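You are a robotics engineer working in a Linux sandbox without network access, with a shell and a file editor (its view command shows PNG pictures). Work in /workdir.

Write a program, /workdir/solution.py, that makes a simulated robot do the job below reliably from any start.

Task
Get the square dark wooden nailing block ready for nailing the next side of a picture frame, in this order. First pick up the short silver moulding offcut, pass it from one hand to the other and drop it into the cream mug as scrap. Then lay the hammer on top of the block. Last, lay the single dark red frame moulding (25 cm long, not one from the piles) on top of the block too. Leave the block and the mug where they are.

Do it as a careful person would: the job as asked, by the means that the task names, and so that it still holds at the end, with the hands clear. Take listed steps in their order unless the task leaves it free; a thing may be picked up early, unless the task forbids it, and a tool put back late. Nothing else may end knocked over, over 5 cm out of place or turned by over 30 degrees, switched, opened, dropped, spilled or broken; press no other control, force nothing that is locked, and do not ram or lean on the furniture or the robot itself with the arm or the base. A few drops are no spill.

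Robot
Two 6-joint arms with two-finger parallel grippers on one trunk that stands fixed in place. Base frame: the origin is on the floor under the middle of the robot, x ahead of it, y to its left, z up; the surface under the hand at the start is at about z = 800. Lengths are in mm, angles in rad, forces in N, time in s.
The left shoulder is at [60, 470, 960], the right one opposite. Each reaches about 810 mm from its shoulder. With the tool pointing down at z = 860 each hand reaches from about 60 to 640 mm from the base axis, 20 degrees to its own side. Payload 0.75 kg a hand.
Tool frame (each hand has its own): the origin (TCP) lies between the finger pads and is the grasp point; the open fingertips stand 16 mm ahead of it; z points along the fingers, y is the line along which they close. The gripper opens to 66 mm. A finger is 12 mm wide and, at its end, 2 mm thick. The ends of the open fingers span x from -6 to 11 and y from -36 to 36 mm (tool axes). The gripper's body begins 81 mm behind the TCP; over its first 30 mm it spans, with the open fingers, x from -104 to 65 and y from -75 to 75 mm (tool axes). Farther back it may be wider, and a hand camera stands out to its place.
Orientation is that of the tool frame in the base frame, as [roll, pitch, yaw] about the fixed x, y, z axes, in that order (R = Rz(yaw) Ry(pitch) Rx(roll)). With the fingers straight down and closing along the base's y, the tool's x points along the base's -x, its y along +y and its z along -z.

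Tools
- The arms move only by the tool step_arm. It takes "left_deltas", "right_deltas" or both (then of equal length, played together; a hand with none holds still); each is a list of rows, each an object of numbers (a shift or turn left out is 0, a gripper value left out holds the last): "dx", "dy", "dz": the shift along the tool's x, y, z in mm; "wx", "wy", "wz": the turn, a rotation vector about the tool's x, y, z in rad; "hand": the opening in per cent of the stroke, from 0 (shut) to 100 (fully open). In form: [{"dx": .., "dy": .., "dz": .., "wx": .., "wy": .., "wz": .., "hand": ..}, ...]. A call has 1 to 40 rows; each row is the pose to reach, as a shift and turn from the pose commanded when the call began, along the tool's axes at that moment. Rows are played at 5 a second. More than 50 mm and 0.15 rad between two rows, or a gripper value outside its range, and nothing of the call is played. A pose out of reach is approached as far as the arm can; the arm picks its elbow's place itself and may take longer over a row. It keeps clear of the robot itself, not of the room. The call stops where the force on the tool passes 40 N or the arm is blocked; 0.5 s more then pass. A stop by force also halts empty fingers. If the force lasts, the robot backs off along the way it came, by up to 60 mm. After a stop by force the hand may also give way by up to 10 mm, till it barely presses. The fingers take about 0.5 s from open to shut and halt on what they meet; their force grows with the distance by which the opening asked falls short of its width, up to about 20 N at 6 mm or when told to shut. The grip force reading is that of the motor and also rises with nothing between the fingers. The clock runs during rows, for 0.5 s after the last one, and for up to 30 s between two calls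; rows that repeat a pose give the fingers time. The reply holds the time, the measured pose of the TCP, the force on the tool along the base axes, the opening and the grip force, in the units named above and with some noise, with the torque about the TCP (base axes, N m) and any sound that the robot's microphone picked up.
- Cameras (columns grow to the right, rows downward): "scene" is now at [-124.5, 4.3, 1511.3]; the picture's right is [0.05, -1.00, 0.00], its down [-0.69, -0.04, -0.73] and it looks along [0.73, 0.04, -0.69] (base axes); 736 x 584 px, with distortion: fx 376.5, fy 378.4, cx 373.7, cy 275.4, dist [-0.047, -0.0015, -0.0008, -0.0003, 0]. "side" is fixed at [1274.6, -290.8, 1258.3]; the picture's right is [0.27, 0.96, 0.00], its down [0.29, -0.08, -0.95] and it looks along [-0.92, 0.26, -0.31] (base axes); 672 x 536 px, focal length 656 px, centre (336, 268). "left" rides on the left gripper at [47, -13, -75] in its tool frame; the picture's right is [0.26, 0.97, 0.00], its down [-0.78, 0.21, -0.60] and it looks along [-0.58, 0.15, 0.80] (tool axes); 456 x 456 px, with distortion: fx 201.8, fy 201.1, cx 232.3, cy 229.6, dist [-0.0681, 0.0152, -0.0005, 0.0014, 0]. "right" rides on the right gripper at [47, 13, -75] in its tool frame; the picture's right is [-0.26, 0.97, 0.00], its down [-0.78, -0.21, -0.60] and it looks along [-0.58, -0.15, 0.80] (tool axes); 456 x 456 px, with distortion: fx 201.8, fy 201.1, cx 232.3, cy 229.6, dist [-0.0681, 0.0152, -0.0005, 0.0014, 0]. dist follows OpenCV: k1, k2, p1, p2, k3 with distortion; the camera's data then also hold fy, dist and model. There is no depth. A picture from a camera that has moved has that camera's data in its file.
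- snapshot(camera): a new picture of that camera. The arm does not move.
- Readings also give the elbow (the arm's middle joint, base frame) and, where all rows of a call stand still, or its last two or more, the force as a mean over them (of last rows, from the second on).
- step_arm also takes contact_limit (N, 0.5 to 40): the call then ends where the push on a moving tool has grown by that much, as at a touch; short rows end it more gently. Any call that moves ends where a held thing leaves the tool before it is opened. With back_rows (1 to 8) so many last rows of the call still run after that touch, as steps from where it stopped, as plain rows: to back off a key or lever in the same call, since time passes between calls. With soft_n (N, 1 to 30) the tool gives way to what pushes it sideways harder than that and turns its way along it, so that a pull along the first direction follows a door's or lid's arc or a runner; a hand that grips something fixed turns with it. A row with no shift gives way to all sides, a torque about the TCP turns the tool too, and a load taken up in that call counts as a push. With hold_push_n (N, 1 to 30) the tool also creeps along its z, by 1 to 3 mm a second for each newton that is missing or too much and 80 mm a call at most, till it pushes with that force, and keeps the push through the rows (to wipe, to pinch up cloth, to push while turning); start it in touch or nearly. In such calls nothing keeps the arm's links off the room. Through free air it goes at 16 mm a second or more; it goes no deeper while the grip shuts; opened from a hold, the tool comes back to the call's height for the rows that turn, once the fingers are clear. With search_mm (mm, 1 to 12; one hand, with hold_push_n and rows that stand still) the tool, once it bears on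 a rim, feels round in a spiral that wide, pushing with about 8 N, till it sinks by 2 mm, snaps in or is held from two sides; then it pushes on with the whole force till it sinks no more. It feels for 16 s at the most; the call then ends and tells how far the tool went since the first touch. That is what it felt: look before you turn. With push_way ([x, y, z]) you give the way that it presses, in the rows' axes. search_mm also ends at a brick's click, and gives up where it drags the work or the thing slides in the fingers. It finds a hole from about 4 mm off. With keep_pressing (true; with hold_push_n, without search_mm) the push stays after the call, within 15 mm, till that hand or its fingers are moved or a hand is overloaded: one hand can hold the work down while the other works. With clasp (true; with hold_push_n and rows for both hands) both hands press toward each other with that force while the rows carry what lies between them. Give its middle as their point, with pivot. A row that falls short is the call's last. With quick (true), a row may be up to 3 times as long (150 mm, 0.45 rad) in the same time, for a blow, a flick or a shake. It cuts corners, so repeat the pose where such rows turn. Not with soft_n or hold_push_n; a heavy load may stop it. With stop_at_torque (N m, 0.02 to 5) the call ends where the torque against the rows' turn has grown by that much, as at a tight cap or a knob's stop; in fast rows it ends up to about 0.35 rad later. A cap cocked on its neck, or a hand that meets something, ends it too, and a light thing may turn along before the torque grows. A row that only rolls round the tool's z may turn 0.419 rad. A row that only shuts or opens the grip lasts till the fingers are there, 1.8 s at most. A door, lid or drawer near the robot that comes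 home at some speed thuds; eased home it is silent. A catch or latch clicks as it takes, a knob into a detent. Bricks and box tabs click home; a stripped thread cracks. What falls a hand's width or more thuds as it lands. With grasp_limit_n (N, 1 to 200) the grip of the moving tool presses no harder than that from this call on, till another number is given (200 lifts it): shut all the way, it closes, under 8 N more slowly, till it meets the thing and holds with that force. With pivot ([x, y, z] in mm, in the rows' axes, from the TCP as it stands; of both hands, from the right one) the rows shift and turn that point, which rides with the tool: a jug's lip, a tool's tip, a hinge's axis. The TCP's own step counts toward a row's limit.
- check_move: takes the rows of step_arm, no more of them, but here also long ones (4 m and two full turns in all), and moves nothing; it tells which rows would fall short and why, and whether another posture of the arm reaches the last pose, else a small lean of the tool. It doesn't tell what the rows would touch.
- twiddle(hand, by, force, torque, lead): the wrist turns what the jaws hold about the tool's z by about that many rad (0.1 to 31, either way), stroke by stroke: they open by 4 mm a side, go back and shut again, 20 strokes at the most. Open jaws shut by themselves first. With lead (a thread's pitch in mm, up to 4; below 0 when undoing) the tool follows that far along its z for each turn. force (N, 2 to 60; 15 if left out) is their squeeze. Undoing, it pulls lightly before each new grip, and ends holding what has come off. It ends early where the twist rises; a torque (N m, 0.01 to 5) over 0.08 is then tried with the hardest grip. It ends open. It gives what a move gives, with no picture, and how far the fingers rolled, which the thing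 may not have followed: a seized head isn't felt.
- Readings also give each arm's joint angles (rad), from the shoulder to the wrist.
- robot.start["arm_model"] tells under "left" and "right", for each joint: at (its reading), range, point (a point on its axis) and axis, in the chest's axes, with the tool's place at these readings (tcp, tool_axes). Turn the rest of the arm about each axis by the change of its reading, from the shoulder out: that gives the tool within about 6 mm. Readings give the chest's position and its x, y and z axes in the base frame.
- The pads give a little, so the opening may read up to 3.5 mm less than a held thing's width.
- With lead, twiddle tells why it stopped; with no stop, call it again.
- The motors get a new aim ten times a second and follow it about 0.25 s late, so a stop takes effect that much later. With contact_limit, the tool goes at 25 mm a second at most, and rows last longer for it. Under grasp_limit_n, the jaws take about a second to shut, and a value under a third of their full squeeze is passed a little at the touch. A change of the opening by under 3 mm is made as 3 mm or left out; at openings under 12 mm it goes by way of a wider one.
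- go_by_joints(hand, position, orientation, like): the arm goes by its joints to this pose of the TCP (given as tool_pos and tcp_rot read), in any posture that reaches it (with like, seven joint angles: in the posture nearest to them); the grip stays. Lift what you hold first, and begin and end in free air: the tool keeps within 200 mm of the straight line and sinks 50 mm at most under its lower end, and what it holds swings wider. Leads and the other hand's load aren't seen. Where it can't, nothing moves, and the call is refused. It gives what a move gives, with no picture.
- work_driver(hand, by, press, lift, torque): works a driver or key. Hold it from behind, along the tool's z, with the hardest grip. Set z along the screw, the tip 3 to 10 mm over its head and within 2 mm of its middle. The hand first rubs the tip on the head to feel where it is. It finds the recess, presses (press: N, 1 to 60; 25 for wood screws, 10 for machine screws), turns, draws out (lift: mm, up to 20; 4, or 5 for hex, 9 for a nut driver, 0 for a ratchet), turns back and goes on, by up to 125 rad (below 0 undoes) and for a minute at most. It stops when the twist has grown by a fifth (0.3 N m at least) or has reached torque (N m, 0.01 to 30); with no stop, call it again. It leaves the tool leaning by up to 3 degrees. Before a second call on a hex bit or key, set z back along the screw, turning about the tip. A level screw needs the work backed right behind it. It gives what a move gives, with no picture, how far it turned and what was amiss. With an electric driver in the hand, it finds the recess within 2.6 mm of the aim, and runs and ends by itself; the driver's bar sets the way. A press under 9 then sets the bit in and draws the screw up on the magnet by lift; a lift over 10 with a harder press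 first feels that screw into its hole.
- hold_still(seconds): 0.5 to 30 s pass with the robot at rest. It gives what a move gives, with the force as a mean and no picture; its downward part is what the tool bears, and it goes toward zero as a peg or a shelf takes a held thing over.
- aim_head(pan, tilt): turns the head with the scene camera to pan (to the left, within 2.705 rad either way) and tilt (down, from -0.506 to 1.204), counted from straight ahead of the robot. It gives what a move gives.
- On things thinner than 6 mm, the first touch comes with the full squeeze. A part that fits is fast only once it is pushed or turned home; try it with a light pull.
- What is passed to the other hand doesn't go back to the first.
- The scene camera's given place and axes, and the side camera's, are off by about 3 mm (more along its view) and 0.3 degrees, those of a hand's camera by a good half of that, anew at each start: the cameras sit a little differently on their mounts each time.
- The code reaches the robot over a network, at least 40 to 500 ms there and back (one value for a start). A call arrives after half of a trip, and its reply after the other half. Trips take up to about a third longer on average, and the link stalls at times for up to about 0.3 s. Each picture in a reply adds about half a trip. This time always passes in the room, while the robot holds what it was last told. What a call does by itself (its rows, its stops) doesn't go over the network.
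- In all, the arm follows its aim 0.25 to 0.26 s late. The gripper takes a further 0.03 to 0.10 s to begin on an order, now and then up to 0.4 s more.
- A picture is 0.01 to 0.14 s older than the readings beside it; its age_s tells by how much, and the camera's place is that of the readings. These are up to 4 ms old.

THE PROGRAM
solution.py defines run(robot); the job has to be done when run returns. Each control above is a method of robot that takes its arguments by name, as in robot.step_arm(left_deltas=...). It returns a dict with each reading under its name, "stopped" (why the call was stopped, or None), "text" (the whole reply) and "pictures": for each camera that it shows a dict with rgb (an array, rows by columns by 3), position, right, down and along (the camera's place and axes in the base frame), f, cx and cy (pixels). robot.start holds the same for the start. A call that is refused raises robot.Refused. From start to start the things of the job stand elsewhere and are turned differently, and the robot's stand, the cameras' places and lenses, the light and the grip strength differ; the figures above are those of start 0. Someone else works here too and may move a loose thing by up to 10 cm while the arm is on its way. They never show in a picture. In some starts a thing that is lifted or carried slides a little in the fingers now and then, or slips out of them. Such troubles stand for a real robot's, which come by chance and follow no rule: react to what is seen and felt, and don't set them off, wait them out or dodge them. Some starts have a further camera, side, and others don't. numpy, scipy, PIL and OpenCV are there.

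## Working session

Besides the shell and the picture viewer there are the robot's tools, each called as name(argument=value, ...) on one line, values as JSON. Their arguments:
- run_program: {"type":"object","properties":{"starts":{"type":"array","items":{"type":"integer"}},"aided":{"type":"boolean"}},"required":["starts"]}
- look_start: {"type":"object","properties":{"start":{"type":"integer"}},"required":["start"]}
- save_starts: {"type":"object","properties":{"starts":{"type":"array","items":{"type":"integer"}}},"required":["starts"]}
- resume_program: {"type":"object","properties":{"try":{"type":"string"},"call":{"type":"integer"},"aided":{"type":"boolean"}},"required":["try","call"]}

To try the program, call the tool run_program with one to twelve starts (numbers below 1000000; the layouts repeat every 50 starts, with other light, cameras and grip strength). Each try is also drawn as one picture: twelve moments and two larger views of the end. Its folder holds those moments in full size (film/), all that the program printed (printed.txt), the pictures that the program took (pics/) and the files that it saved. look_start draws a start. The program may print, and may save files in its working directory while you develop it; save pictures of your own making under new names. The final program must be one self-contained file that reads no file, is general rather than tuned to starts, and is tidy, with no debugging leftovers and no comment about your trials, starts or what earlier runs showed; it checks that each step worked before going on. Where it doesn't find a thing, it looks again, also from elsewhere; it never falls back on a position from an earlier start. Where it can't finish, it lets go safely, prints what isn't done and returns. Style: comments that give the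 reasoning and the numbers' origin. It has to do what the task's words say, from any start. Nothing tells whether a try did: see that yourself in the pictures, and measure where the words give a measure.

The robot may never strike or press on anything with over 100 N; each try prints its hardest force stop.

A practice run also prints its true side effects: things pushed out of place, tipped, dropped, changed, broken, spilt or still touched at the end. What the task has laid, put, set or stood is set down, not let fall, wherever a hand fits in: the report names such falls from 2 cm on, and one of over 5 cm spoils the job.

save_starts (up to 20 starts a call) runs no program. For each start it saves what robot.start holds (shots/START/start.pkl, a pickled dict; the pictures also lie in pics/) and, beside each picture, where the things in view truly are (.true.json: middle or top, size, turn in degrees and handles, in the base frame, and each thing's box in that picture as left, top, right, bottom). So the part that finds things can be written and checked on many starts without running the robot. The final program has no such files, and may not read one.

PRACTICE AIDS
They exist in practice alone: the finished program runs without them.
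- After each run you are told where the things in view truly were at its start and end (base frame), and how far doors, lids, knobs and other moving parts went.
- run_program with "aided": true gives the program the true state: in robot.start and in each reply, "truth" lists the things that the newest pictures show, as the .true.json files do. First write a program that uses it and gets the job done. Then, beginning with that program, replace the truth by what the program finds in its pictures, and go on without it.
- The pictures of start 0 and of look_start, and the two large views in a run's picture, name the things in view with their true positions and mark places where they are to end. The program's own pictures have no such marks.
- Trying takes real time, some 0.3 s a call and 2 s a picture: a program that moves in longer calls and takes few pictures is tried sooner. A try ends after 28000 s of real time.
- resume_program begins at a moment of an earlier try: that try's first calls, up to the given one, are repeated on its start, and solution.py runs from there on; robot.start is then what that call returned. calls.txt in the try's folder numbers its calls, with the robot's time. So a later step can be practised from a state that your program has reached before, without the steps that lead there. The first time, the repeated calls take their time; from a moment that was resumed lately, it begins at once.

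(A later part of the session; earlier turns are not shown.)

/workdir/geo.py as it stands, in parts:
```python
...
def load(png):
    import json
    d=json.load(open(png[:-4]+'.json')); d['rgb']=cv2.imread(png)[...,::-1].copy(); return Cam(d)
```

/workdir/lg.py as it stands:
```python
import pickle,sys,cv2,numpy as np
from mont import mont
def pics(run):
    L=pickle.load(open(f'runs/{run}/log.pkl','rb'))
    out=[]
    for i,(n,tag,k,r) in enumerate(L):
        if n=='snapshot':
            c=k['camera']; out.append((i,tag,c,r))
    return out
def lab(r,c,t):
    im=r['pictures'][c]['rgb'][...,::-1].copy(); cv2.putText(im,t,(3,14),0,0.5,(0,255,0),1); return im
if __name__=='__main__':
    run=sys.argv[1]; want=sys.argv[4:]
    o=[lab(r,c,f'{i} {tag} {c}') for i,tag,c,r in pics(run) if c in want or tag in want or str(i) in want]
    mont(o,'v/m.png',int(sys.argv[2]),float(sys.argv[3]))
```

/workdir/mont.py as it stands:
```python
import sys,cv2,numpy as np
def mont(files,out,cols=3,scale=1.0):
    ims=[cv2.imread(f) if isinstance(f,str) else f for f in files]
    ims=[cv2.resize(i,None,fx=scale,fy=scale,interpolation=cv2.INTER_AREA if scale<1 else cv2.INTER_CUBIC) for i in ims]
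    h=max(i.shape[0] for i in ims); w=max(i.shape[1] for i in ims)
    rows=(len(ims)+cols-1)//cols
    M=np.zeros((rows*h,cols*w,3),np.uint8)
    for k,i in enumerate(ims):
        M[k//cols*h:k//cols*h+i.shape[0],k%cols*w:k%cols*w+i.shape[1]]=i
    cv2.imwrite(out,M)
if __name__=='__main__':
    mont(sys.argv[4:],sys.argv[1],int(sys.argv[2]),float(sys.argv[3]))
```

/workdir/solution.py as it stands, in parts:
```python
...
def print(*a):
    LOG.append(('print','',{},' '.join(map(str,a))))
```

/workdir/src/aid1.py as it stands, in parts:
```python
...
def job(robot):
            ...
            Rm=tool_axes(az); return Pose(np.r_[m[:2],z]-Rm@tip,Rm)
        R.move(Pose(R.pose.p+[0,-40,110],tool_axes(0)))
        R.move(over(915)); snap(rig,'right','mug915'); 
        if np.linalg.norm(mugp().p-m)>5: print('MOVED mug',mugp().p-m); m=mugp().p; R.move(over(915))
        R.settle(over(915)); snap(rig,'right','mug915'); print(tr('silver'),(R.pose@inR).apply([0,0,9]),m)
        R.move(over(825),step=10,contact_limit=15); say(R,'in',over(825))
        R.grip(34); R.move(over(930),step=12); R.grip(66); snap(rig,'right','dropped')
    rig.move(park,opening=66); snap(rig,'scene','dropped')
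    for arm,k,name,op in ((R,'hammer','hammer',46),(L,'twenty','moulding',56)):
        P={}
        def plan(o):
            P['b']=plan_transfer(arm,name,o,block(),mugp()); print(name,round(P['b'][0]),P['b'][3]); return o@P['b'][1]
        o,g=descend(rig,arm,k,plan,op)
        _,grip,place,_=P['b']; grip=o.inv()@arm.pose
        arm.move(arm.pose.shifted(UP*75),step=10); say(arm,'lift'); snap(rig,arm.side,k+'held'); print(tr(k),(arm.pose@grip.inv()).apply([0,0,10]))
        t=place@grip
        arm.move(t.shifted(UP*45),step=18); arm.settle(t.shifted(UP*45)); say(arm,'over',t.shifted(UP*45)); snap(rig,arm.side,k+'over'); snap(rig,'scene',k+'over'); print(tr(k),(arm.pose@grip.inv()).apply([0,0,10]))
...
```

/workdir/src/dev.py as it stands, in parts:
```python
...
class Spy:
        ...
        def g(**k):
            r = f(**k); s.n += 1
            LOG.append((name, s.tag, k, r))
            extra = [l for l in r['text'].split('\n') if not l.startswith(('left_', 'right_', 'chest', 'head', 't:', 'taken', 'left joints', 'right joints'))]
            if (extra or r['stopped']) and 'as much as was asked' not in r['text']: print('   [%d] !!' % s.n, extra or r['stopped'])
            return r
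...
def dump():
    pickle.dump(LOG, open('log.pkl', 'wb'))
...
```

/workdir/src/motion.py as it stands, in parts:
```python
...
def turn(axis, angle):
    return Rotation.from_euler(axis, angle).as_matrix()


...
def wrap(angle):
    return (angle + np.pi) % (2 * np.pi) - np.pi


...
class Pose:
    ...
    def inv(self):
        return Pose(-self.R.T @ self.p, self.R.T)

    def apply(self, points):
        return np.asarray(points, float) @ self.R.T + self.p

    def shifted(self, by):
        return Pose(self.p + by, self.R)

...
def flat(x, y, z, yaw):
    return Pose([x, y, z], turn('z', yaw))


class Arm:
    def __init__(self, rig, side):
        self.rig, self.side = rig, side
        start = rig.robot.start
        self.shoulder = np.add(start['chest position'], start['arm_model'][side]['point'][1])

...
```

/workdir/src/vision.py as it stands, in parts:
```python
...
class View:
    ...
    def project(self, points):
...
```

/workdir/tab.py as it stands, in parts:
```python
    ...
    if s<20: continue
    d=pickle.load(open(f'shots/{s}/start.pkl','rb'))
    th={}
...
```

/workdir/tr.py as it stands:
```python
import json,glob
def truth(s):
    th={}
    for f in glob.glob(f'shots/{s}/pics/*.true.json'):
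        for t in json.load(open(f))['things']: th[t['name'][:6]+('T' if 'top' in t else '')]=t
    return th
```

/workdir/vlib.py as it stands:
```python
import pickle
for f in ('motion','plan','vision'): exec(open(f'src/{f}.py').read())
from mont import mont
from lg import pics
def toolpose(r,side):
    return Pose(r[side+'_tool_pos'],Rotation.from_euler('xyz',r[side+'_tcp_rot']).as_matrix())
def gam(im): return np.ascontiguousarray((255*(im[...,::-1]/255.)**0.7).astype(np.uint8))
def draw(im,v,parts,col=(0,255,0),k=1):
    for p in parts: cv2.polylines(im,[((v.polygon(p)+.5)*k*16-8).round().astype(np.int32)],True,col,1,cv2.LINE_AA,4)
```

View /workdir/v/m.png

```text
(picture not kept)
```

```bash
cd /workdir; cat > data.py <<'E'
# all logged pictures with truth
import glob,pickle
from vlib import *
def key(t): return t['name'][:6]+('T' if 'top' in t else '')
def runs(pat='00[56]*'):
    for d in sorted(glob.glob('runs/'+pat)):
        yield d[5:],pics(d[5:])
def T(r): return {key(t):t for t in r.get('truth',[])}
def lying(t): return flat(*t['centre'][:2],t['foot_top_z'][0],np.radians(t['yaw']))
E
python -c "
from data import *
o=[]
for run,P in runs():
    for i,tag,c,r in P:
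        if c=='scene' and tag in('survey','dropped'):
            v=View(r['pictures'][c]); t=T(r)['mug']
            m=flat(*t['centre'][:2],800,np.radians(t['yaw'])).apply([-19,0,55])
            u,w=v.project(m).astype(int)
            o.append(v.rgb[w-45:w+45,u-45:u+45,::-1].copy())
mont(o,'v/m.png',8,2.5)
"
```

```text
(no output)
```

View /workdir/v/m.png

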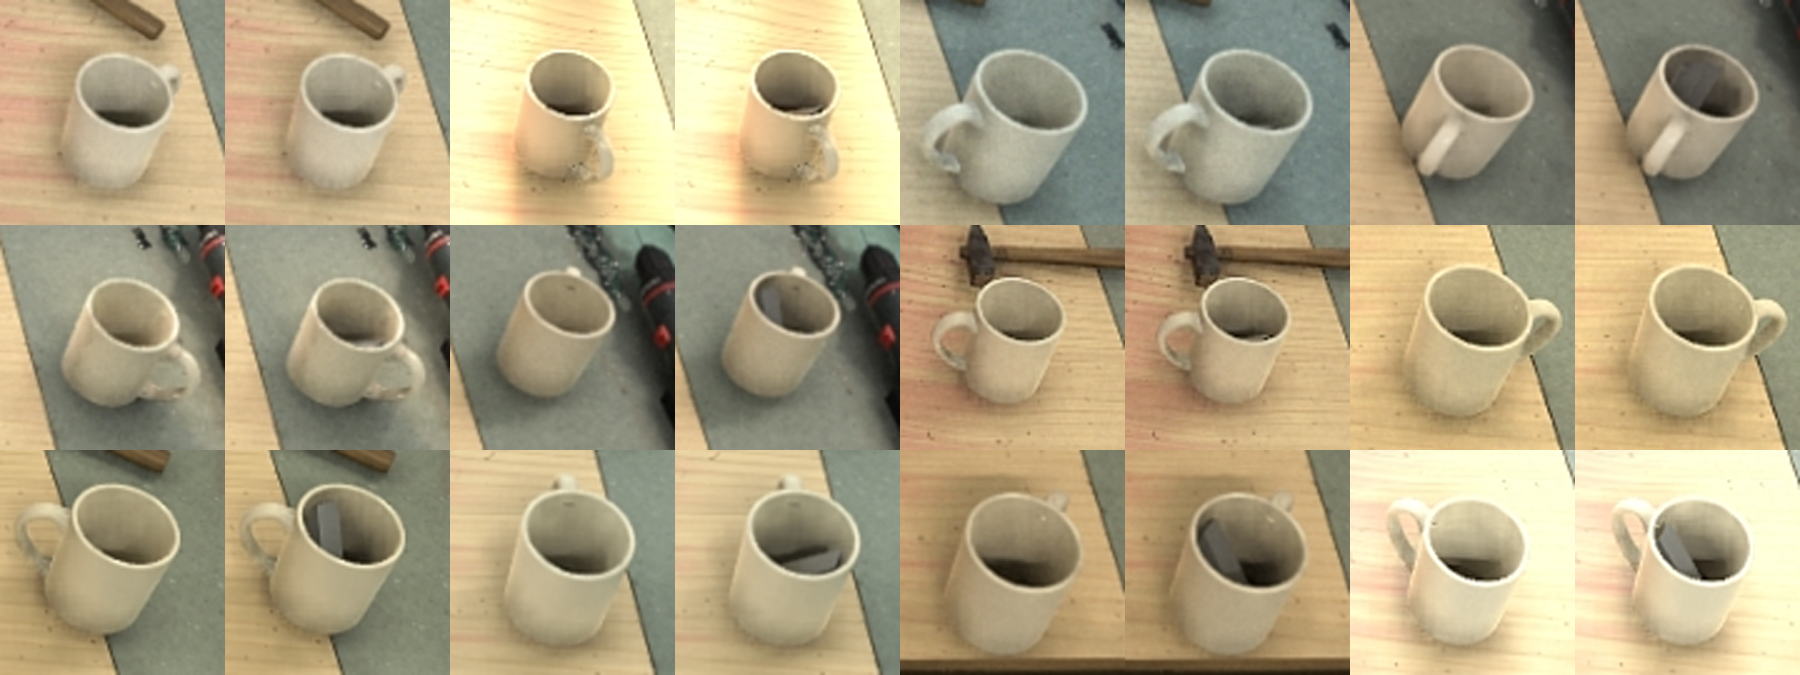

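```bash
cd /workdir; cat > src/vision.py <<'E'

# ----------------------------------------------------------------------------- shapes

def ring(radius, z, count=24):
    a = np.linspace(0, 2 * np.pi, count, endpoint=False)
    return np.c_[radius * np.cos(a), radius * np.sin(a), np.full(count, float(z))]


def box(xs, ys, zs):
    return np.array([(x, y, z) for x in xs for y in ys for z in zs], float)


def moulding_parts(length):
    def prism(profile):
        return np.array([(s * (length / 2 - 15 - v), v, w - 9) for v, w in profile for s in (-1, 1)], float)
    return [prism([(-15, 0), (-15, 16.5), (-13, 18), (-4, 17.5), (5, 15.5), (9, 14), (9, 0)]),
            prism([(5, 7.5), (5, 15.5), (9, 14), (15, 10.5), (15, 7.5)])]


def hammer_parts():
    head = np.vstack([box((-110, -89), (-40.5, 15), (-10.5, 10.5)), box((-101, -98), (46.5,), (-10.5, 10.5))])
    ovals = [np.c_[np.full(12, u), ring(1, 0, 12)[:, :2] * size]
             for u, size in ((-117, (8, 6.5)), (113, (12, 10)), (117, (9, 7)))]
    return [head, np.vstack(ovals)]


def finger_parts(opening, sections):
    return [np.vstack([box((x0, x1), (s * (opening / 2 + y0), s * (opening / 2 + y1)), (z,))
                       for z, x0, x1, y0, y1 in sections]) for s in (-1, 1)]


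FINGER = [(16, -1.5, 8, 0, 2), (-45, -12, 16.5, 0, 24)]
OWN_FINGER = [[(18, -3, 10, -1, 3), (-45, -15, 19, -1, 29), (-100, -18, 21, -2, 60)],
              [(-32, -14, 19, 14, 60), (-50, -14, 27, 12, 62), (-100, -14, 30, 12, 62)]]


class Shape:
    def __init__(self, name, parts, colour):
        self.name, self.parts, self.colour = name, parts, np.array(colour, np.float32)


OFFCUT = Shape('offcut', moulding_parts(100), (1, 0, -0.7))
MOULDING = Shape('moulding', moulding_parts(251), (-0.3, 0.8, 0))
HAMMER = Shape('hammer', hammer_parts(), (0, 0, 0.6))
MUG = Shape('mug', [ring(35, 0)], (0, 0, 1.0))
BLOCK = Shape('block', [box((-115, 133), (-100, 100), (-30, 0)), box((118, 133), (-100, 100), (0, 7))], (0, 0, 0.6))


# ----------------------------------------------------------------------------- seeing

def unit(v):
    return v / np.maximum(np.linalg.norm(v, axis=-1, keepdims=True), 1e-9)


def silhouette(part, eye):
    rays = part - eye
    ahead = unit(unit(rays).mean(axis=0))
    across = np.linalg.svd(ahead[None])[2][1:]
    drawn = 1000 * rays @ across.T / np.maximum(rays @ ahead, 1.0)[:, None]
    corners = part[cv2.convexHull(drawn.astype(np.float32), returnPoints=False).ravel()]
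    edges = np.roll(corners, -1, 0) - corners
    normals = unit(np.cross(edges, corners - eye))
    return corners, edges, normals * np.sign(np.sum(normals * (corners - part.mean(axis=0))))


def outline(parts, eye, count):
    hulls = [silhouette(part, eye) for part in parts]
    corners, edges, normals = (np.vstack(column) for column in zip(*hulls))
    ends = np.cumsum(np.linalg.norm(np.cross(edges, unit(corners + edges / 2 - eye)), axis=1))
    steps = np.interp((np.arange(count) + 0.5) / count * ends[-1], np.r_[0, ends], np.arange(len(ends) + 1))
    index = steps.astype(int)
    points, normals = corners[index] + (steps - index)[:, None] * edges[index], normals[index]
    covered = np.any([((points + normals - eye) @ hull[2].T < 0).all(axis=1) for hull in hulls], axis=0)
    return points[~covered], normals[~covered]


def soften(contrast):
    return contrast / (np.abs(contrast) + 0.15)


class View:
    def __init__(self, picture):
        u, _, vt = np.linalg.svd(np.array([picture['right'], picture['down'], picture['along']], float).T)
        self.pose = Pose(picture['position'], u @ vt)
        self.focal = (picture['f'], picture.get('fy', picture['f']))
        self.centre = (picture['cx'], picture['cy'])
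        self.dist = [float(k) for k in picture.get('dist', np.zeros(5))]
        self.rgb = picture['rgb']
        self.log = np.log(cv2.GaussianBlur(self.rgb.astype(np.float32), (0, 0), 0.7) + 10)
        self.visible = np.zeros(self.rgb.shape[:2], np.float32)
        self.visible[2:-2, 2:-2] = 1

    def pixels(self, q):
        depth = np.maximum(q[..., 2], 1.0)
        x, y = q[..., 0] / depth, q[..., 1] / depth
        r2 = np.minimum(x * x + y * y, 4.0)
        k1, k2, p1, p2, k3 = self.dist
        radial = 1 + r2 * (k1 + r2 * (k2 + r2 * k3)) + 2 * (p1 * y + p2 * x)
        return np.stack([(x * radial + p2 * r2) * self.focal[0] + self.centre[0],
                         (y * radial + p1 * r2) * self.focal[1] + self.centre[1]], -1)

    def project(self, points):
        return self.pixels((points - self.pose.p) @ self.pose.R)

    def polygon(self, part):
        corners, edges, _ = silhouette(part, self.pose.p)
        points = corners[:, None] + np.linspace(0, 1, 8, endpoint=False)[:, None] * edges[:, None]
        return np.clip(self.project(points.reshape(-1, 3)), -4000, 4000)

    def hide(self, parts):
        for part in parts:
            cv2.fillPoly(self.visible, [self.polygon(part).round().astype(np.int32)], 0)

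    def feature(self, shape, blur=0.0):
        image = self.log @ shape.colour
        if blur:
            image = cv2.GaussianBlur(image, (0, 0), blur)
        return np.where(self.visible > 0, image, np.nan).astype(np.float32)

    def edge_points(self, shape, pose, count):
        return outline(shape.parts, pose.inv().apply(self.pose.p), count)


def sample(image, pixels):
    return cv2.remap(image, pixels.astype(np.float32), None, cv2.INTER_LINEAR, borderValue=np.nan)


def search(view, shape, attitudes, spots, reach, keep=4):
    middle = spots.mean(axis=0)
    pixel = np.linalg.norm(middle - view.pose.p) / view.focal[0]
    image = view.feature(shape, 0.4 * reach / pixel)
    seen_from_camera = ((spots - view.pose.p) @ view.pose.R).astype(np.float32)
    found = []
    for attitude in attitudes:
        points, normals = view.edge_points(shape, attitude.shifted(middle), 56)
        pairs = attitude.apply(np.vstack([points - reach * normals, points + reach * normals])) @ view.pose.R
        inside, outside = np.hsplit(sample(image, view.pixels(seen_from_camera[:, None] + pairs.astype(np.float32))), 2)
        scores = np.nan_to_num(soften(outside - inside), nan=0.25).mean(axis=1)
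        for _ in range(2):
            best = np.argmax(scores)
            found.append((scores[best], attitude.shifted(spots[best])))
            scores[np.linalg.norm(spots - spots[best], axis=1) < 25] = -1
    kept = []
    for _, pose in sorted(found, key=lambda item: -item[0]):
        if all(np.linalg.norm(pose.p - other.p) > 15 or np.trace(pose.R.T @ other.R) < 2.9 for other in kept):
            kept.append(pose)
    return kept[:keep]


class Fit:
    def __init__(self, pose, quality, seen, score):
        self.pose, self.quality, self.seen, self.score = pose, quality, seen, score


def refine(view, shape, start, spread, anchor=(0, 0, 0), reach=6.0):
    image = view.feature(shape)
    pivot = start.apply(anchor)
    spread = np.asarray(spread, float)

    def posed(change):
        R = Rotation.from_rotvec(change[3:] * spread[3:]).as_matrix()
        return Pose(pivot + change[:3] * spread[:3] + R @ (start.p - pivot), R @ start.R)

    def profiles(pose, offsets):
        points, normals = view.edge_points(shape, pose, 200)
        at = view.project(pose.apply(points))
        along = view.project(pose.apply(points + 0.5 * np.cross(normals, unit(points - pose.inv().apply(view.pose.p))))) - at
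        outward = unit(along[:, ::-1] * (1, -1))
        outward *= np.sign(np.sum(outward * (view.project(pose.apply(points + 0.5 * normals)) - at), axis=1))[:, None]
        line = at[:, None] + offsets[:, None] * outward[:, None]
        return points, at, outward, soften(sample(image, line + 1.2 * outward[:, None]) - sample(image, line - 1.2 * outward[:, None]))

    change = np.zeros(6)
    pixel = np.linalg.norm(pivot - view.pose.p) / view.focal[0]
    for span in np.maximum(reach / pixel * np.array([1, 1, 0.7, 0.5, 0.3, 0.2]), 2.0):
        offsets = np.arange(-span, span + 0.1, 0.33)
        points, at, outward, strength = profiles(posed(change), offsets)
        usable = ~np.isnan(strength[:, len(offsets) // 2])
        strength = np.nan_to_num(strength) * (1 - 0.3 * (offsets / span) ** 2)
        gap, trust = offsets[strength.argmax(axis=1)], np.maximum(strength.max(axis=1), 0) * usable
        slopes = np.array([np.sum((view.project(posed(change + step).apply(points)) - at) * outward, axis=1) / 0.02
                           for step in 0.02 * np.eye(6)]).T
        step = np.zeros(6)
        for _ in range(6):
            weights = 0.3 * trust / (1 + ((gap - slopes @ step) / (0.3 * span)) ** 2)
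            step = np.linalg.solve(slopes.T * weights @ slopes + np.eye(6), slopes.T @ (weights * gap) - change)
        change = change + step
    strength = profiles(posed(change), np.array([-0.7, 0, 0.7]))[3].max(axis=1)
    seen = ~np.isnan(strength)
    quality = strength[seen].mean() if seen.any() else 0.0
    return Fit(posed(change), quality, seen.mean(), quality * seen.mean() ** 0.25 - 0.002 * change @ change)


def grid(xs, ys, cell, z=0.0):
    x, y = np.meshgrid(np.arange(xs[0], xs[1] + 0.1, cell), np.arange(ys[0], ys[1] + 0.1, cell))
    return np.c_[x.ravel(), y.ravel(), np.full(x.size, z)]
E
cat > t1.py <<'E'
from data import *
o=[]
for run,ids in (('005_start3',(9,15,30,51,58,83)),('006_start4',(9,15,41,47))):
  for i,tag,c,r in pics(run):
    if i in ids or 0:
        v=View(r['pictures'][c]); rd=r['reading']; tp=toolpose(rd,c)
        im=gam(v.rgb)
        for sec in OWN_FINGER: draw(im,v,[tp.apply(p) for p in finger_parts(rd[c+'_gripper_width'],sec)])
        o.append(im)
mont(o,'v/m.png',4,1)
E
python t1.py
```

```text
(no output)
```

View /workdir/v/m.png

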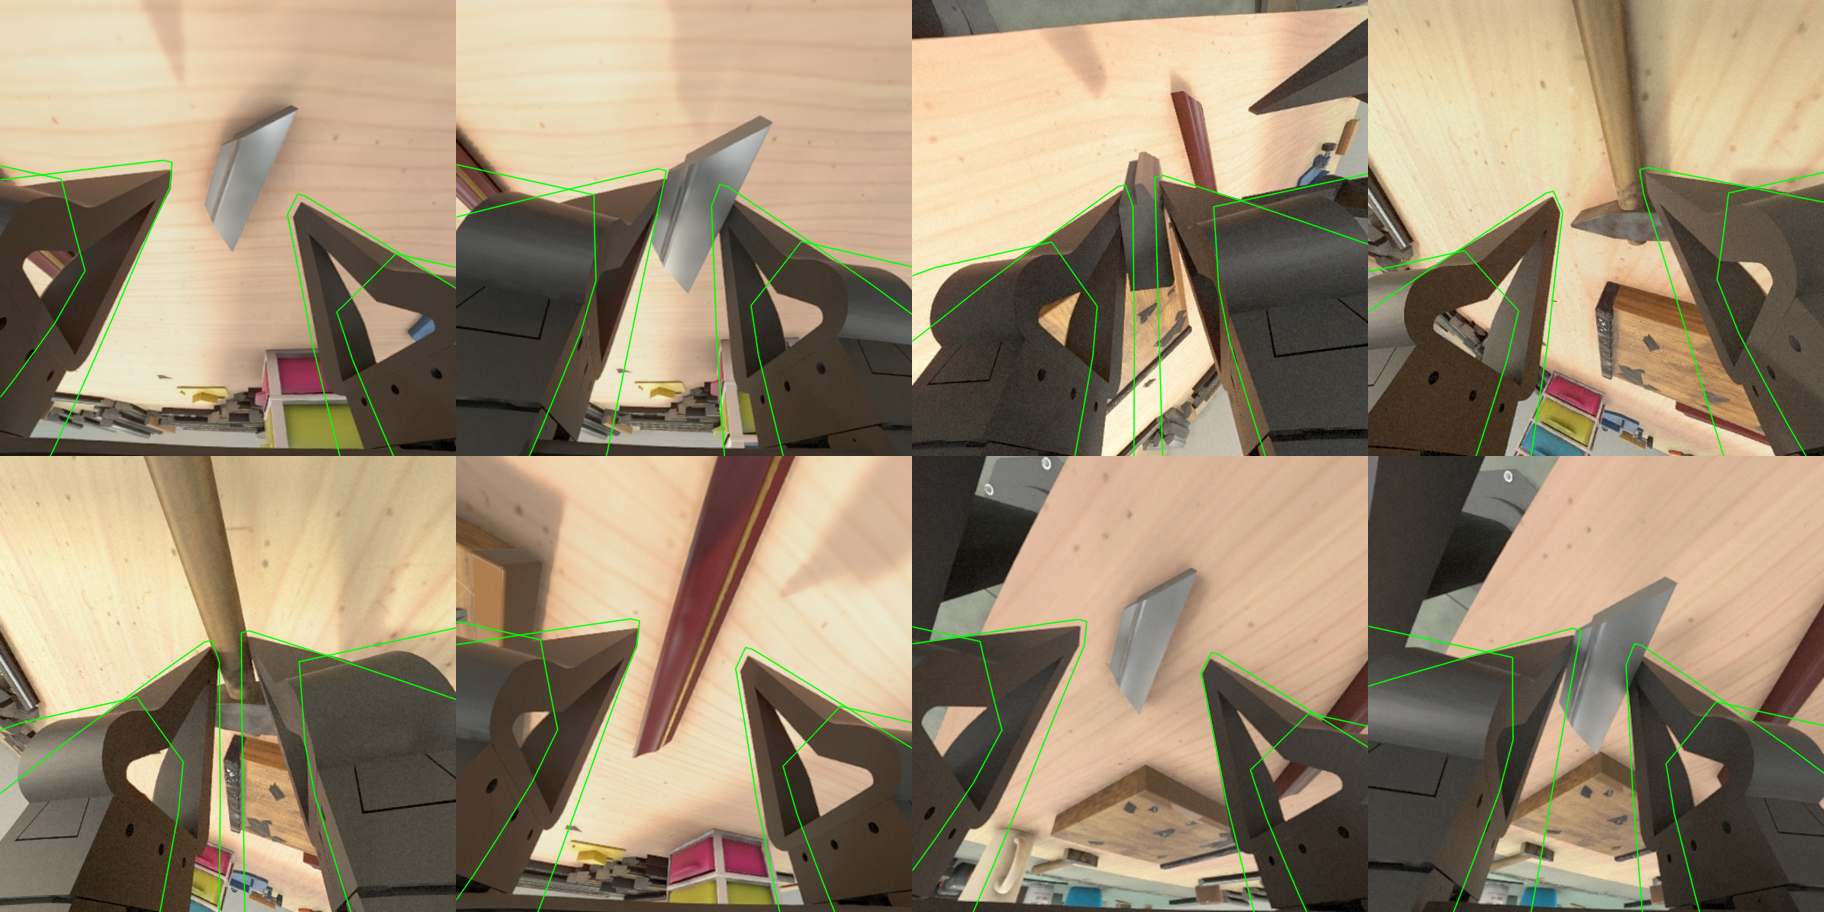

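```bash
cd /workdir; cat > t2.py <<'E'
from data import *
import time,sys
def truepose(k,t):
    if k=='mug': return flat(*lying(t).apply([-19,0,0])[:2],895,0)
    if k=='nailinT': return flat(*t['top'],np.radians(t['yaw']+90))
    p=flat(*t['centre'],np.radians(t['yaw']))
    return Pose(p.apply([0,-3,0]),p.R) if k=='hammer' else p
def yaws(step,R0=np.eye(3)): return [Pose([0,0,0],turn('z',a)@R0) for a in np.radians(np.arange(0,360,step))]
SH={'silver':OFFCUT,'twenty':MOULDING,'hammer':HAMMER,'mug':MUG,'nailinT':BLOCK}
def find(v,k):
    sh=SH[k]
    att,sp,reach={'silver':(yaws(15),grid((200,680),(60,600),6,809),5),'twenty':(yaws(6),grid((260,720),(60,500),7,809),7),
      'hammer':(yaws(6),grid((260,800),(-460,0),7,810.5),6),'mug':(yaws(360),grid((200,560),(-540,0),3,895),3),
      'nailinT':([flat(0,0,0,a) for a in np.radians(np.arange(-24,25,6))],grid((400,700),(-150,250),8,830),8)}[k]
    c=search(v,sh,att,sp,reach)
    fits=[refine(v,sh,p,(6,6,1,.01,.01,.1),reach=8) for p in c]
    fits.sort(key=lambda f:-f.score)
    return fits
if __name__=='__main__':
  o=[]
  for run,P in runs():
    i,tag,c,r=P[0]; v=View(r['pictures'][c]); t=T(r); im=gam(v.rgb); line=run[9:].ljust(3)
    for k in SH:
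        t0=time.process_time(); fits=find(v,k); f=fits[0]; tp=truepose(k,t[k]); dt=time.process_time()-t0
        far=[g.score for g in fits if np.linalg.norm(g.pose.p-f.pose.p)>30]
        line+='| %s %4.0f %3.0f %4.0f q%.2f/%.2f %.1fs'%(k[:3],*(f.pose.p-tp.p)[:2],np.degrees(wrap(f.pose.yaw-tp.yaw)),f.score,far[0] if far else 0,dt)
        draw(im,v,[f.pose.apply(p) for p in SH[k].parts])
    print(line); o.append(im[190:430,120:600])
  mont(o,'v/m.png',3,1.3)
E
python t2.py
```

```text
14 | sil   -2  -3    0 q0.57/0.57 0.6s| twe   -6  -6   -0 q0.71/0.00 0.7s| ham   -9   1   -1 q0.65/0.00 1.2s| mug   -4   0   -0 q0.64/0.52 0.2s| nai   -6  -2    1 q0.69/0.00 0.1s
3  | sil   10   5    3 q0.62/0.49 0.5s| twe    8   5   -0 q0.76/0.00 0.7s| ham    3   1   -1 q0.67/0.46 1.0s| mug    5   2    0 q0.77/0.56 0.2s| nai    5   2    1 q0.71/0.00 0.1s
10 | sil   -1   1   -0 q0.62/0.54 0.5s| twe   -1  -1   -1 q0.72/0.00 0.6s| ham  -11   0   -1 q0.59/0.54 1.1s| mug   -8   5    0 q0.67/0.50 0.1s| nai   -5  -0    1 q0.67/0.34 0.1s
11 | sil    3  -3    1 q0.59/0.56 0.5s| twe    4  -4    1 q0.74/0.61 0.7s| ham    7  -3   -0 q0.69/0.48 1.1s| mug    4  -2   -0 q0.64/0.52 0.2s| nai    4  -2    1 q0.72/0.41 0.1s
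17 | sil   -0  -2   -0 q0.62/0.56 0.5s| twe    1  -2   -0 q0.81/0.00 0.7s| ham   -1  -3   -1 q0.64/0.53 1.0s| mug   -0  -4   -0 q0.69/0.54 0.2s| nai   -1  -2    1 q0.65/0.36 0.1s
2  | sil    6  11    0 q0.58/0.55 0.5s| twe    8  11    1 q0.76/0.00 0.6s| ham   11   9    0 q0.68/0.40 1.0s| mug    9   7    0 q0.69/0.58 0.2s| nai    6   9    1 q0.71/0.40 0.1s
4  | sil    3  -2    1 q0.62/0.56 0.5s| twe    2  -1    1 q0.83/0.00 0.7s| ham   -1   0   -0 q0.66/0.57 1.1s| mug    0   2   -0 q0.68/0.54 0.1s| nai   -0   0    1 q0.73/0.40 0.1s
5  | sil   -1   2    1 q0.62/0.00 0.5s| twe   -1   4    1 q0.74/0.54 0.6s| ham    4   2    0 q0.68/0.43 1.0s| mug    1  -1   -0 q0.72/0.54 0.2s| nai   -1   4    1 q0.68/0.00 0.1s
6  | sil    4   3   -0 q0.57/0.47 0.5s| twe    4   2    0 q0.76/0.00 0.6s| ham    7   2   -0 q0.63/0.39 1.1s| mug    6   2   -0 q0.70/0.53 0.2s| nai    4   4    1 q0.72/0.00 0.1s
7  | sil    1  -1   -1 q0.62/0.54 0.5s| twe   -0  -5    0 q0.71/0.00 0.7s| ham   -2  -3    0 q0.60/0.41 1.0s| mug    0  -1   -0 q0.71/0.50 0.2s| nai   -1  -2    1 q0.65/0.00 0.1s
8  | sil   -5   0    0 q0.61/0.55 0.5s| twe   -7  -0   -0 q0.73/0.00 0.7s| ham   -8   3   -0 q0.70/0.39 1.1s| mug   -7   4    0 q0.67/0.54 0.2s| nai   -8   1    1 q0.71/0.00 0.1s
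9  | sil   -3  -1    1 q0.55/0.55 0.5s| twe   -4  -2   -0 q0.74/0.59 0.6s| ham   -3  -3   -0 q0.61/0.44 1.1s| mug   -2  -1   -0 q0.71/0.51 0.2s| nai   -4  -2    1 q0.63/0.00 0.1s
```

```bash
cd /workdir; cat > t3.py <<'E'
from t2 import *
o=[]
for run,P in runs():
    i,tag,c,r=P[0]; v=View(r['pictures'][c]); t=T(r); im=gam(v.rgb)
    for k in ('silver','mug','hammer','twenty'):
        fits=find(v,k); f=fits[0]
        far=[g for g in fits if np.linalg.norm(g.pose.p-f.pose.p)>30]
        draw(im,v,[f.pose.apply(p) for p in SH[k].parts])
        for g in far: draw(im,v,[g.pose.apply(p) for p in SH[k].parts],(255,0,255) if k=='silver' else (0,255,255))
    o.append(im[190:430,60:620])
mont(o,'v/m.png',3,1.15)
E
python t3.py
```

```text
(no output)
```

View /workdir/v/m.png

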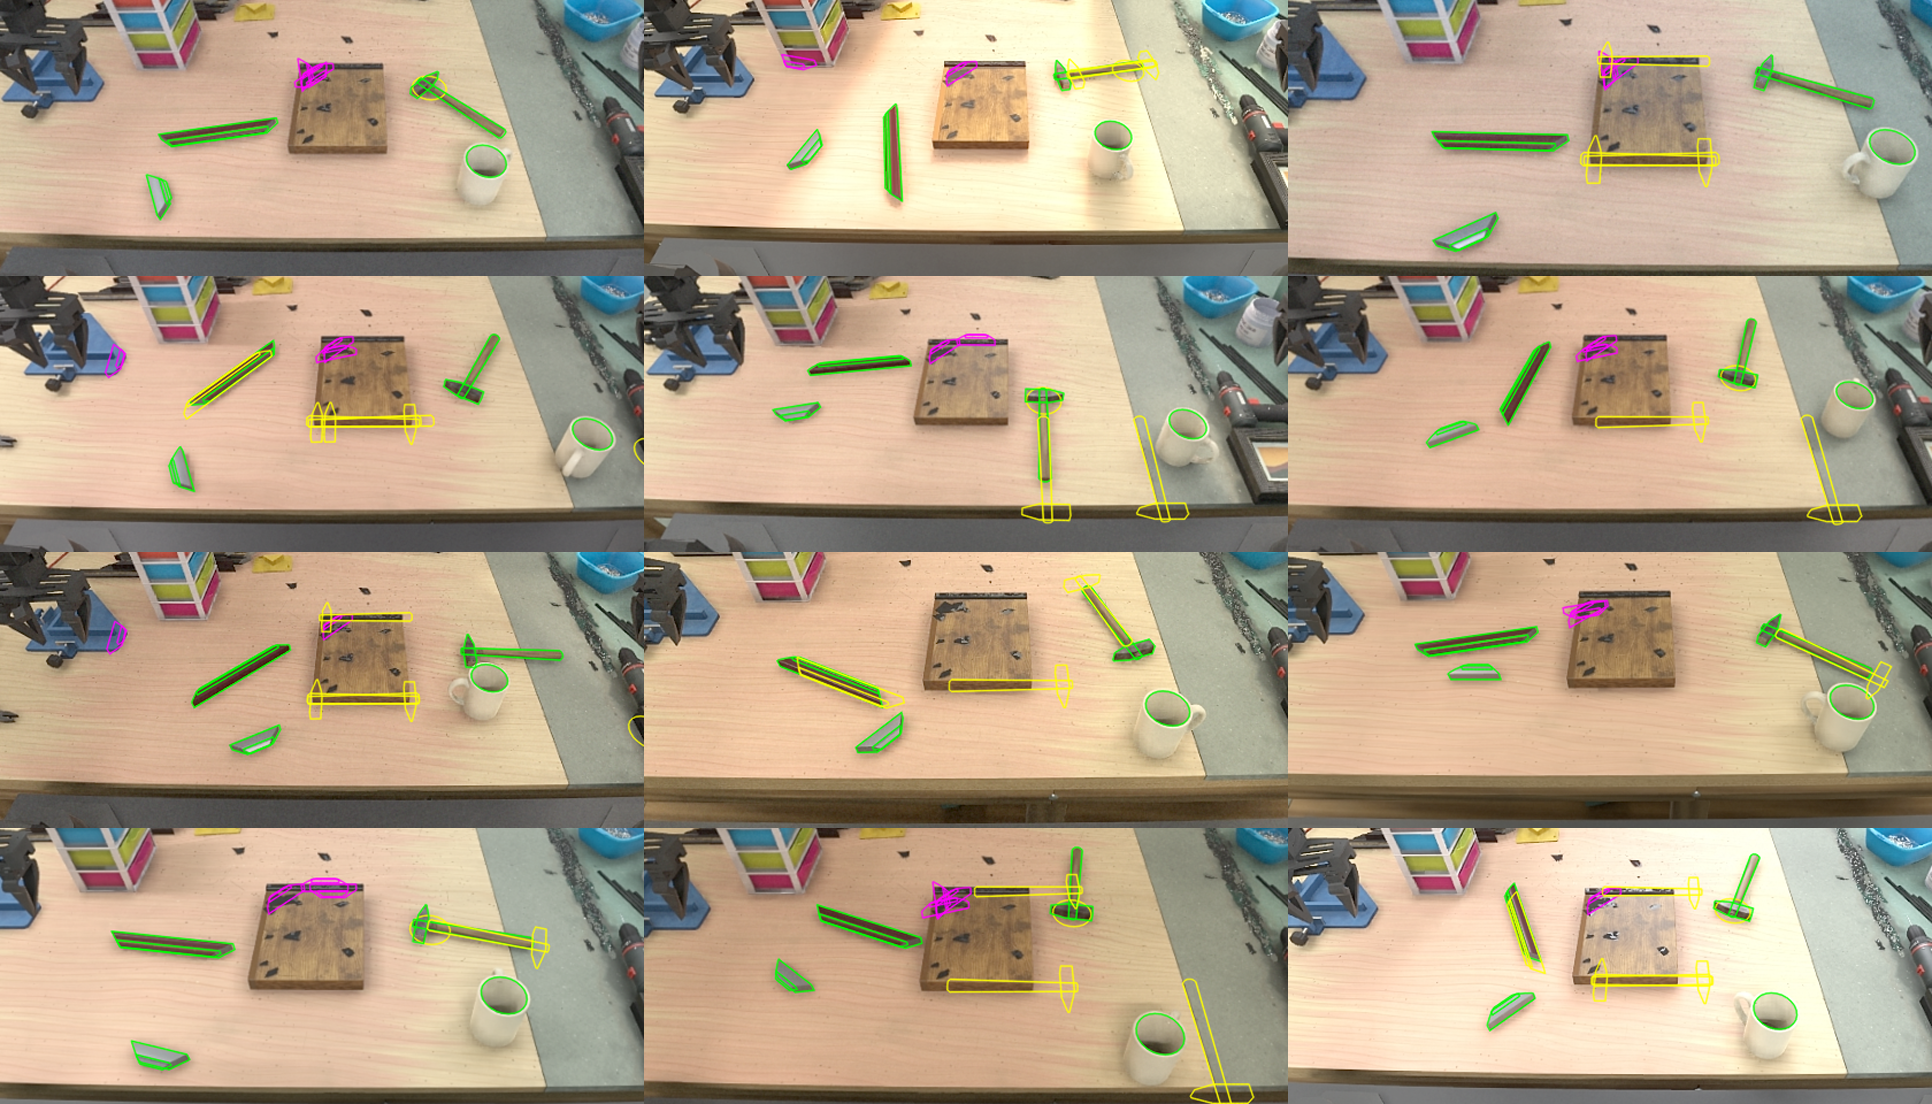

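```bash
cd /workdir; cat > t4.py <<'E'
from t2 import *
from tr import truth
def details(v,sh,pose):
    image=v.feature(sh)
    points,normals=v.edge_points(sh,pose,120)
    px=np.linalg.norm(pose.p-v.pose.p)/v.focal[0]
    cs=[]
    for o in (-.7,0,.7):
        a=sample(image,v.project(pose.apply(points+(o+1.3)*px*normals))[None]); b=sample(image,v.project(pose.apply(points+(o-1.3)*px*normals))[None])
        cs.append((a-b)[0])
    c=np.max(cs,0); c=c[~np.isnan(c)]
    ins=np.median(sample(v.log,v.project(pose.apply(points-2.2*px*normals))[None])[0],0)
    out=np.median(sample(v.log,v.project(pose.apply(points+4*px*normals))[None])[0],0)
    return c,ins,out
R={k:([],[]) for k in SH}
def items():
    for run,P in runs():
        i,tag,c,r=P[0]; yield run,View(r['pictures'][c]),T(r)
    for s in range(12,40):
        yield s,View(pickle.load(open(f'shots/{s}/start.pkl','rb'))['pictures']['scene']),truth(s)
for run,v,t in items():
    table=np.median(sample(v.log,v.project(grid((300,700),(-200,400),20,800))[None])[0],0)
    for k in SH:
        if k not in t: continue
        tp=truepose(k,t[k]); got=False
        for f in find(v,k):
            good=np.linalg.norm(f.pose.p-tp.p)<22
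            if good and got: continue
            if not good and np.linalg.norm(f.pose.p-tp.p)<60: continue
            got|=good
            c,ins,out=details(v,SH[k],f.pose)
            R[k][0 if good else 1].append((run,f.score,np.clip(c/.12,-1,1).mean(),np.sort(soften(c))[:len(c)//4].mean(),*(ins-table),*(out-table)))
pickle.dump(R,open('v/R.pkl','wb'))
np.set_printoptions(precision=2,suppress=True,linewidth=200)
for k in SH:
    for j in (0,1):
        A=np.array([x[1:] for x in R[k][j]]); 
        if not len(A): continue
        A=np.c_[A[:,:3],A[:,4],A[:,3]-A[:,5],A[:,3]-A[:,4],A[:,7],A[:,6]-A[:,8]]
        print(k,'TRUE ' if j==0 else 'false',len(A))
        for q in ((0,10,50,100) if j==0 else (0,50,90,100)): print('   ',q,np.percentile(A,q,axis=0))
E
python t4.py
```

```text
silver TRUE  40
    0 [ 0.42  0.88  0.28 -0.44 -0.46 -0.25 -0.22 -0.04]
    10 [ 0.56  0.98  0.49 -0.34 -0.44 -0.24 -0.11 -0.02]
    50 [ 0.59  0.99  0.55 -0.22 -0.38 -0.2  -0.01  0.01]
    100 [ 0.62  1.    0.6   0.12 -0.08 -0.01  0.29  0.15]
silver false 101
    0 [ 0.4   0.63 -0.13 -1.69 -1.12 -0.6  -1.22 -0.42]
    50 [ 0.51  0.81  0.13 -1.17 -0.26 -0.14 -0.35  0.08]
    90 [ 0.56  0.86  0.23 -0.88 -0.1  -0.04 -0.03  0.26]
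    100 [ 0.61  0.91  0.3  -0.23  0.08  0.2   0.07  0.43]
twenty TRUE  37
    0 [ 0.57  0.76 -0.   -1.55 -0.12 -0.03 -0.29 -0.03]
    10 [ 0.61  0.86  0.27 -1.39 -0.    0.07 -0.18 -0.01]
    50 [ 0.72  1.    0.65 -1.23  0.15  0.22 -0.08  0.02]
    100 [ 0.83  1.    0.8  -0.67  0.51  0.53  0.23  0.08]
twenty false 15
    0 [ 0.38  0.57 -0.07 -1.45 -0.24 -0.13 -0.52 -0.07]
    50 [ 0.43  0.65 -0.03 -0.96  0.23  0.16 -0.2   0.06]
    90 [ 0.49  0.74  0.12 -0.56  0.55  0.26 -0.04  0.2 ]
    100 [ 0.51  0.79  0.17 -0.23  0.64  0.34  0.01  0.22]
hammer TRUE  34
    0 [ 0.45  0.79  0.08 -1.1  -0.05 -0.1  -0.15 -0.32]
    10 [ 0.52  0.83  0.18 -0.79 -0.04 -0.08 -0.09 -0.18]
    50 [ 0.63  0.96  0.46 -0.55  0.03 -0.05 -0.02 -0.06]
    100 [ 0.7   1.    0.63 -0.27  0.32  0.17  0.18  0.07]
hammer false 92
    0 [ 0.35  0.54 -0.21 -1.48 -0.42 -0.27 -0.94 -0.46]
    50 [ 0.49  0.71  0.01 -1.09 -0.19 -0.08 -0.2  -0.14]
    90 [ 0.55  0.79  0.11 -0.58  0.4   0.15  0.02  0.05]
    100 [ 0.61  0.84  0.18 -0.1   0.56  0.24  0.22  0.35]
mug TRUE  40
    0 [ 0.59  0.84  0.21 -0.39 -0.21 -0.19 -0.23 -0.38]
    10 [ 0.65  1.    0.47 -0.14 -0.2  -0.18 -0.09 -0.36]
    50 [ 0.71  1.    0.61 -0.05 -0.15 -0.16  0.09 -0.17]
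    100 [ 0.77  1.    0.71  0.18  0.05 -0.01  0.37  0.04]
mug false 40
    0 [ 0.48  0.69 -0.14 -1.5  -0.43 -0.29 -1.09 -0.46]
    50 [ 0.52  0.82  0.15 -0.82 -0.19 -0.13 -0.3  -0.17]
    90 [ 0.58  0.89  0.29 -0.3   0.04 -0.    0.09 -0.01]
    100 [ 0.63  0.93  0.35 -0.25  0.25  0.17  0.27  0.04]
nailinT TRUE  40
    0 [ 0.51  0.72 -0.05 -1.13 -0.06 -0.1  -0.44 -0.08]
    10 [ 0.52  0.73 -0.02 -1.04  0.01 -0.03 -0.26 -0.02]
    50 [ 0.62  0.88  0.29 -0.9   0.16  0.09 -0.14  0.01]
    100 [ 0.73  1.    0.62 -0.64  0.44  0.22 -0.01  0.09]
nailinT false 22
    0 [ 0.26  0.4  -0.21 -1.24 -0.32 -0.15 -0.81 -0.27]
    50 [ 0.33  0.51 -0.1  -0.94 -0.01  0.02 -0.24  0.03]
    90 [ 0.39  0.58 -0.01 -0.39  0.23  0.16 -0.13  0.16]
    100 [ 0.45  0.65  0.01 -0.19  0.43  0.55 -0.02  0.25]
```

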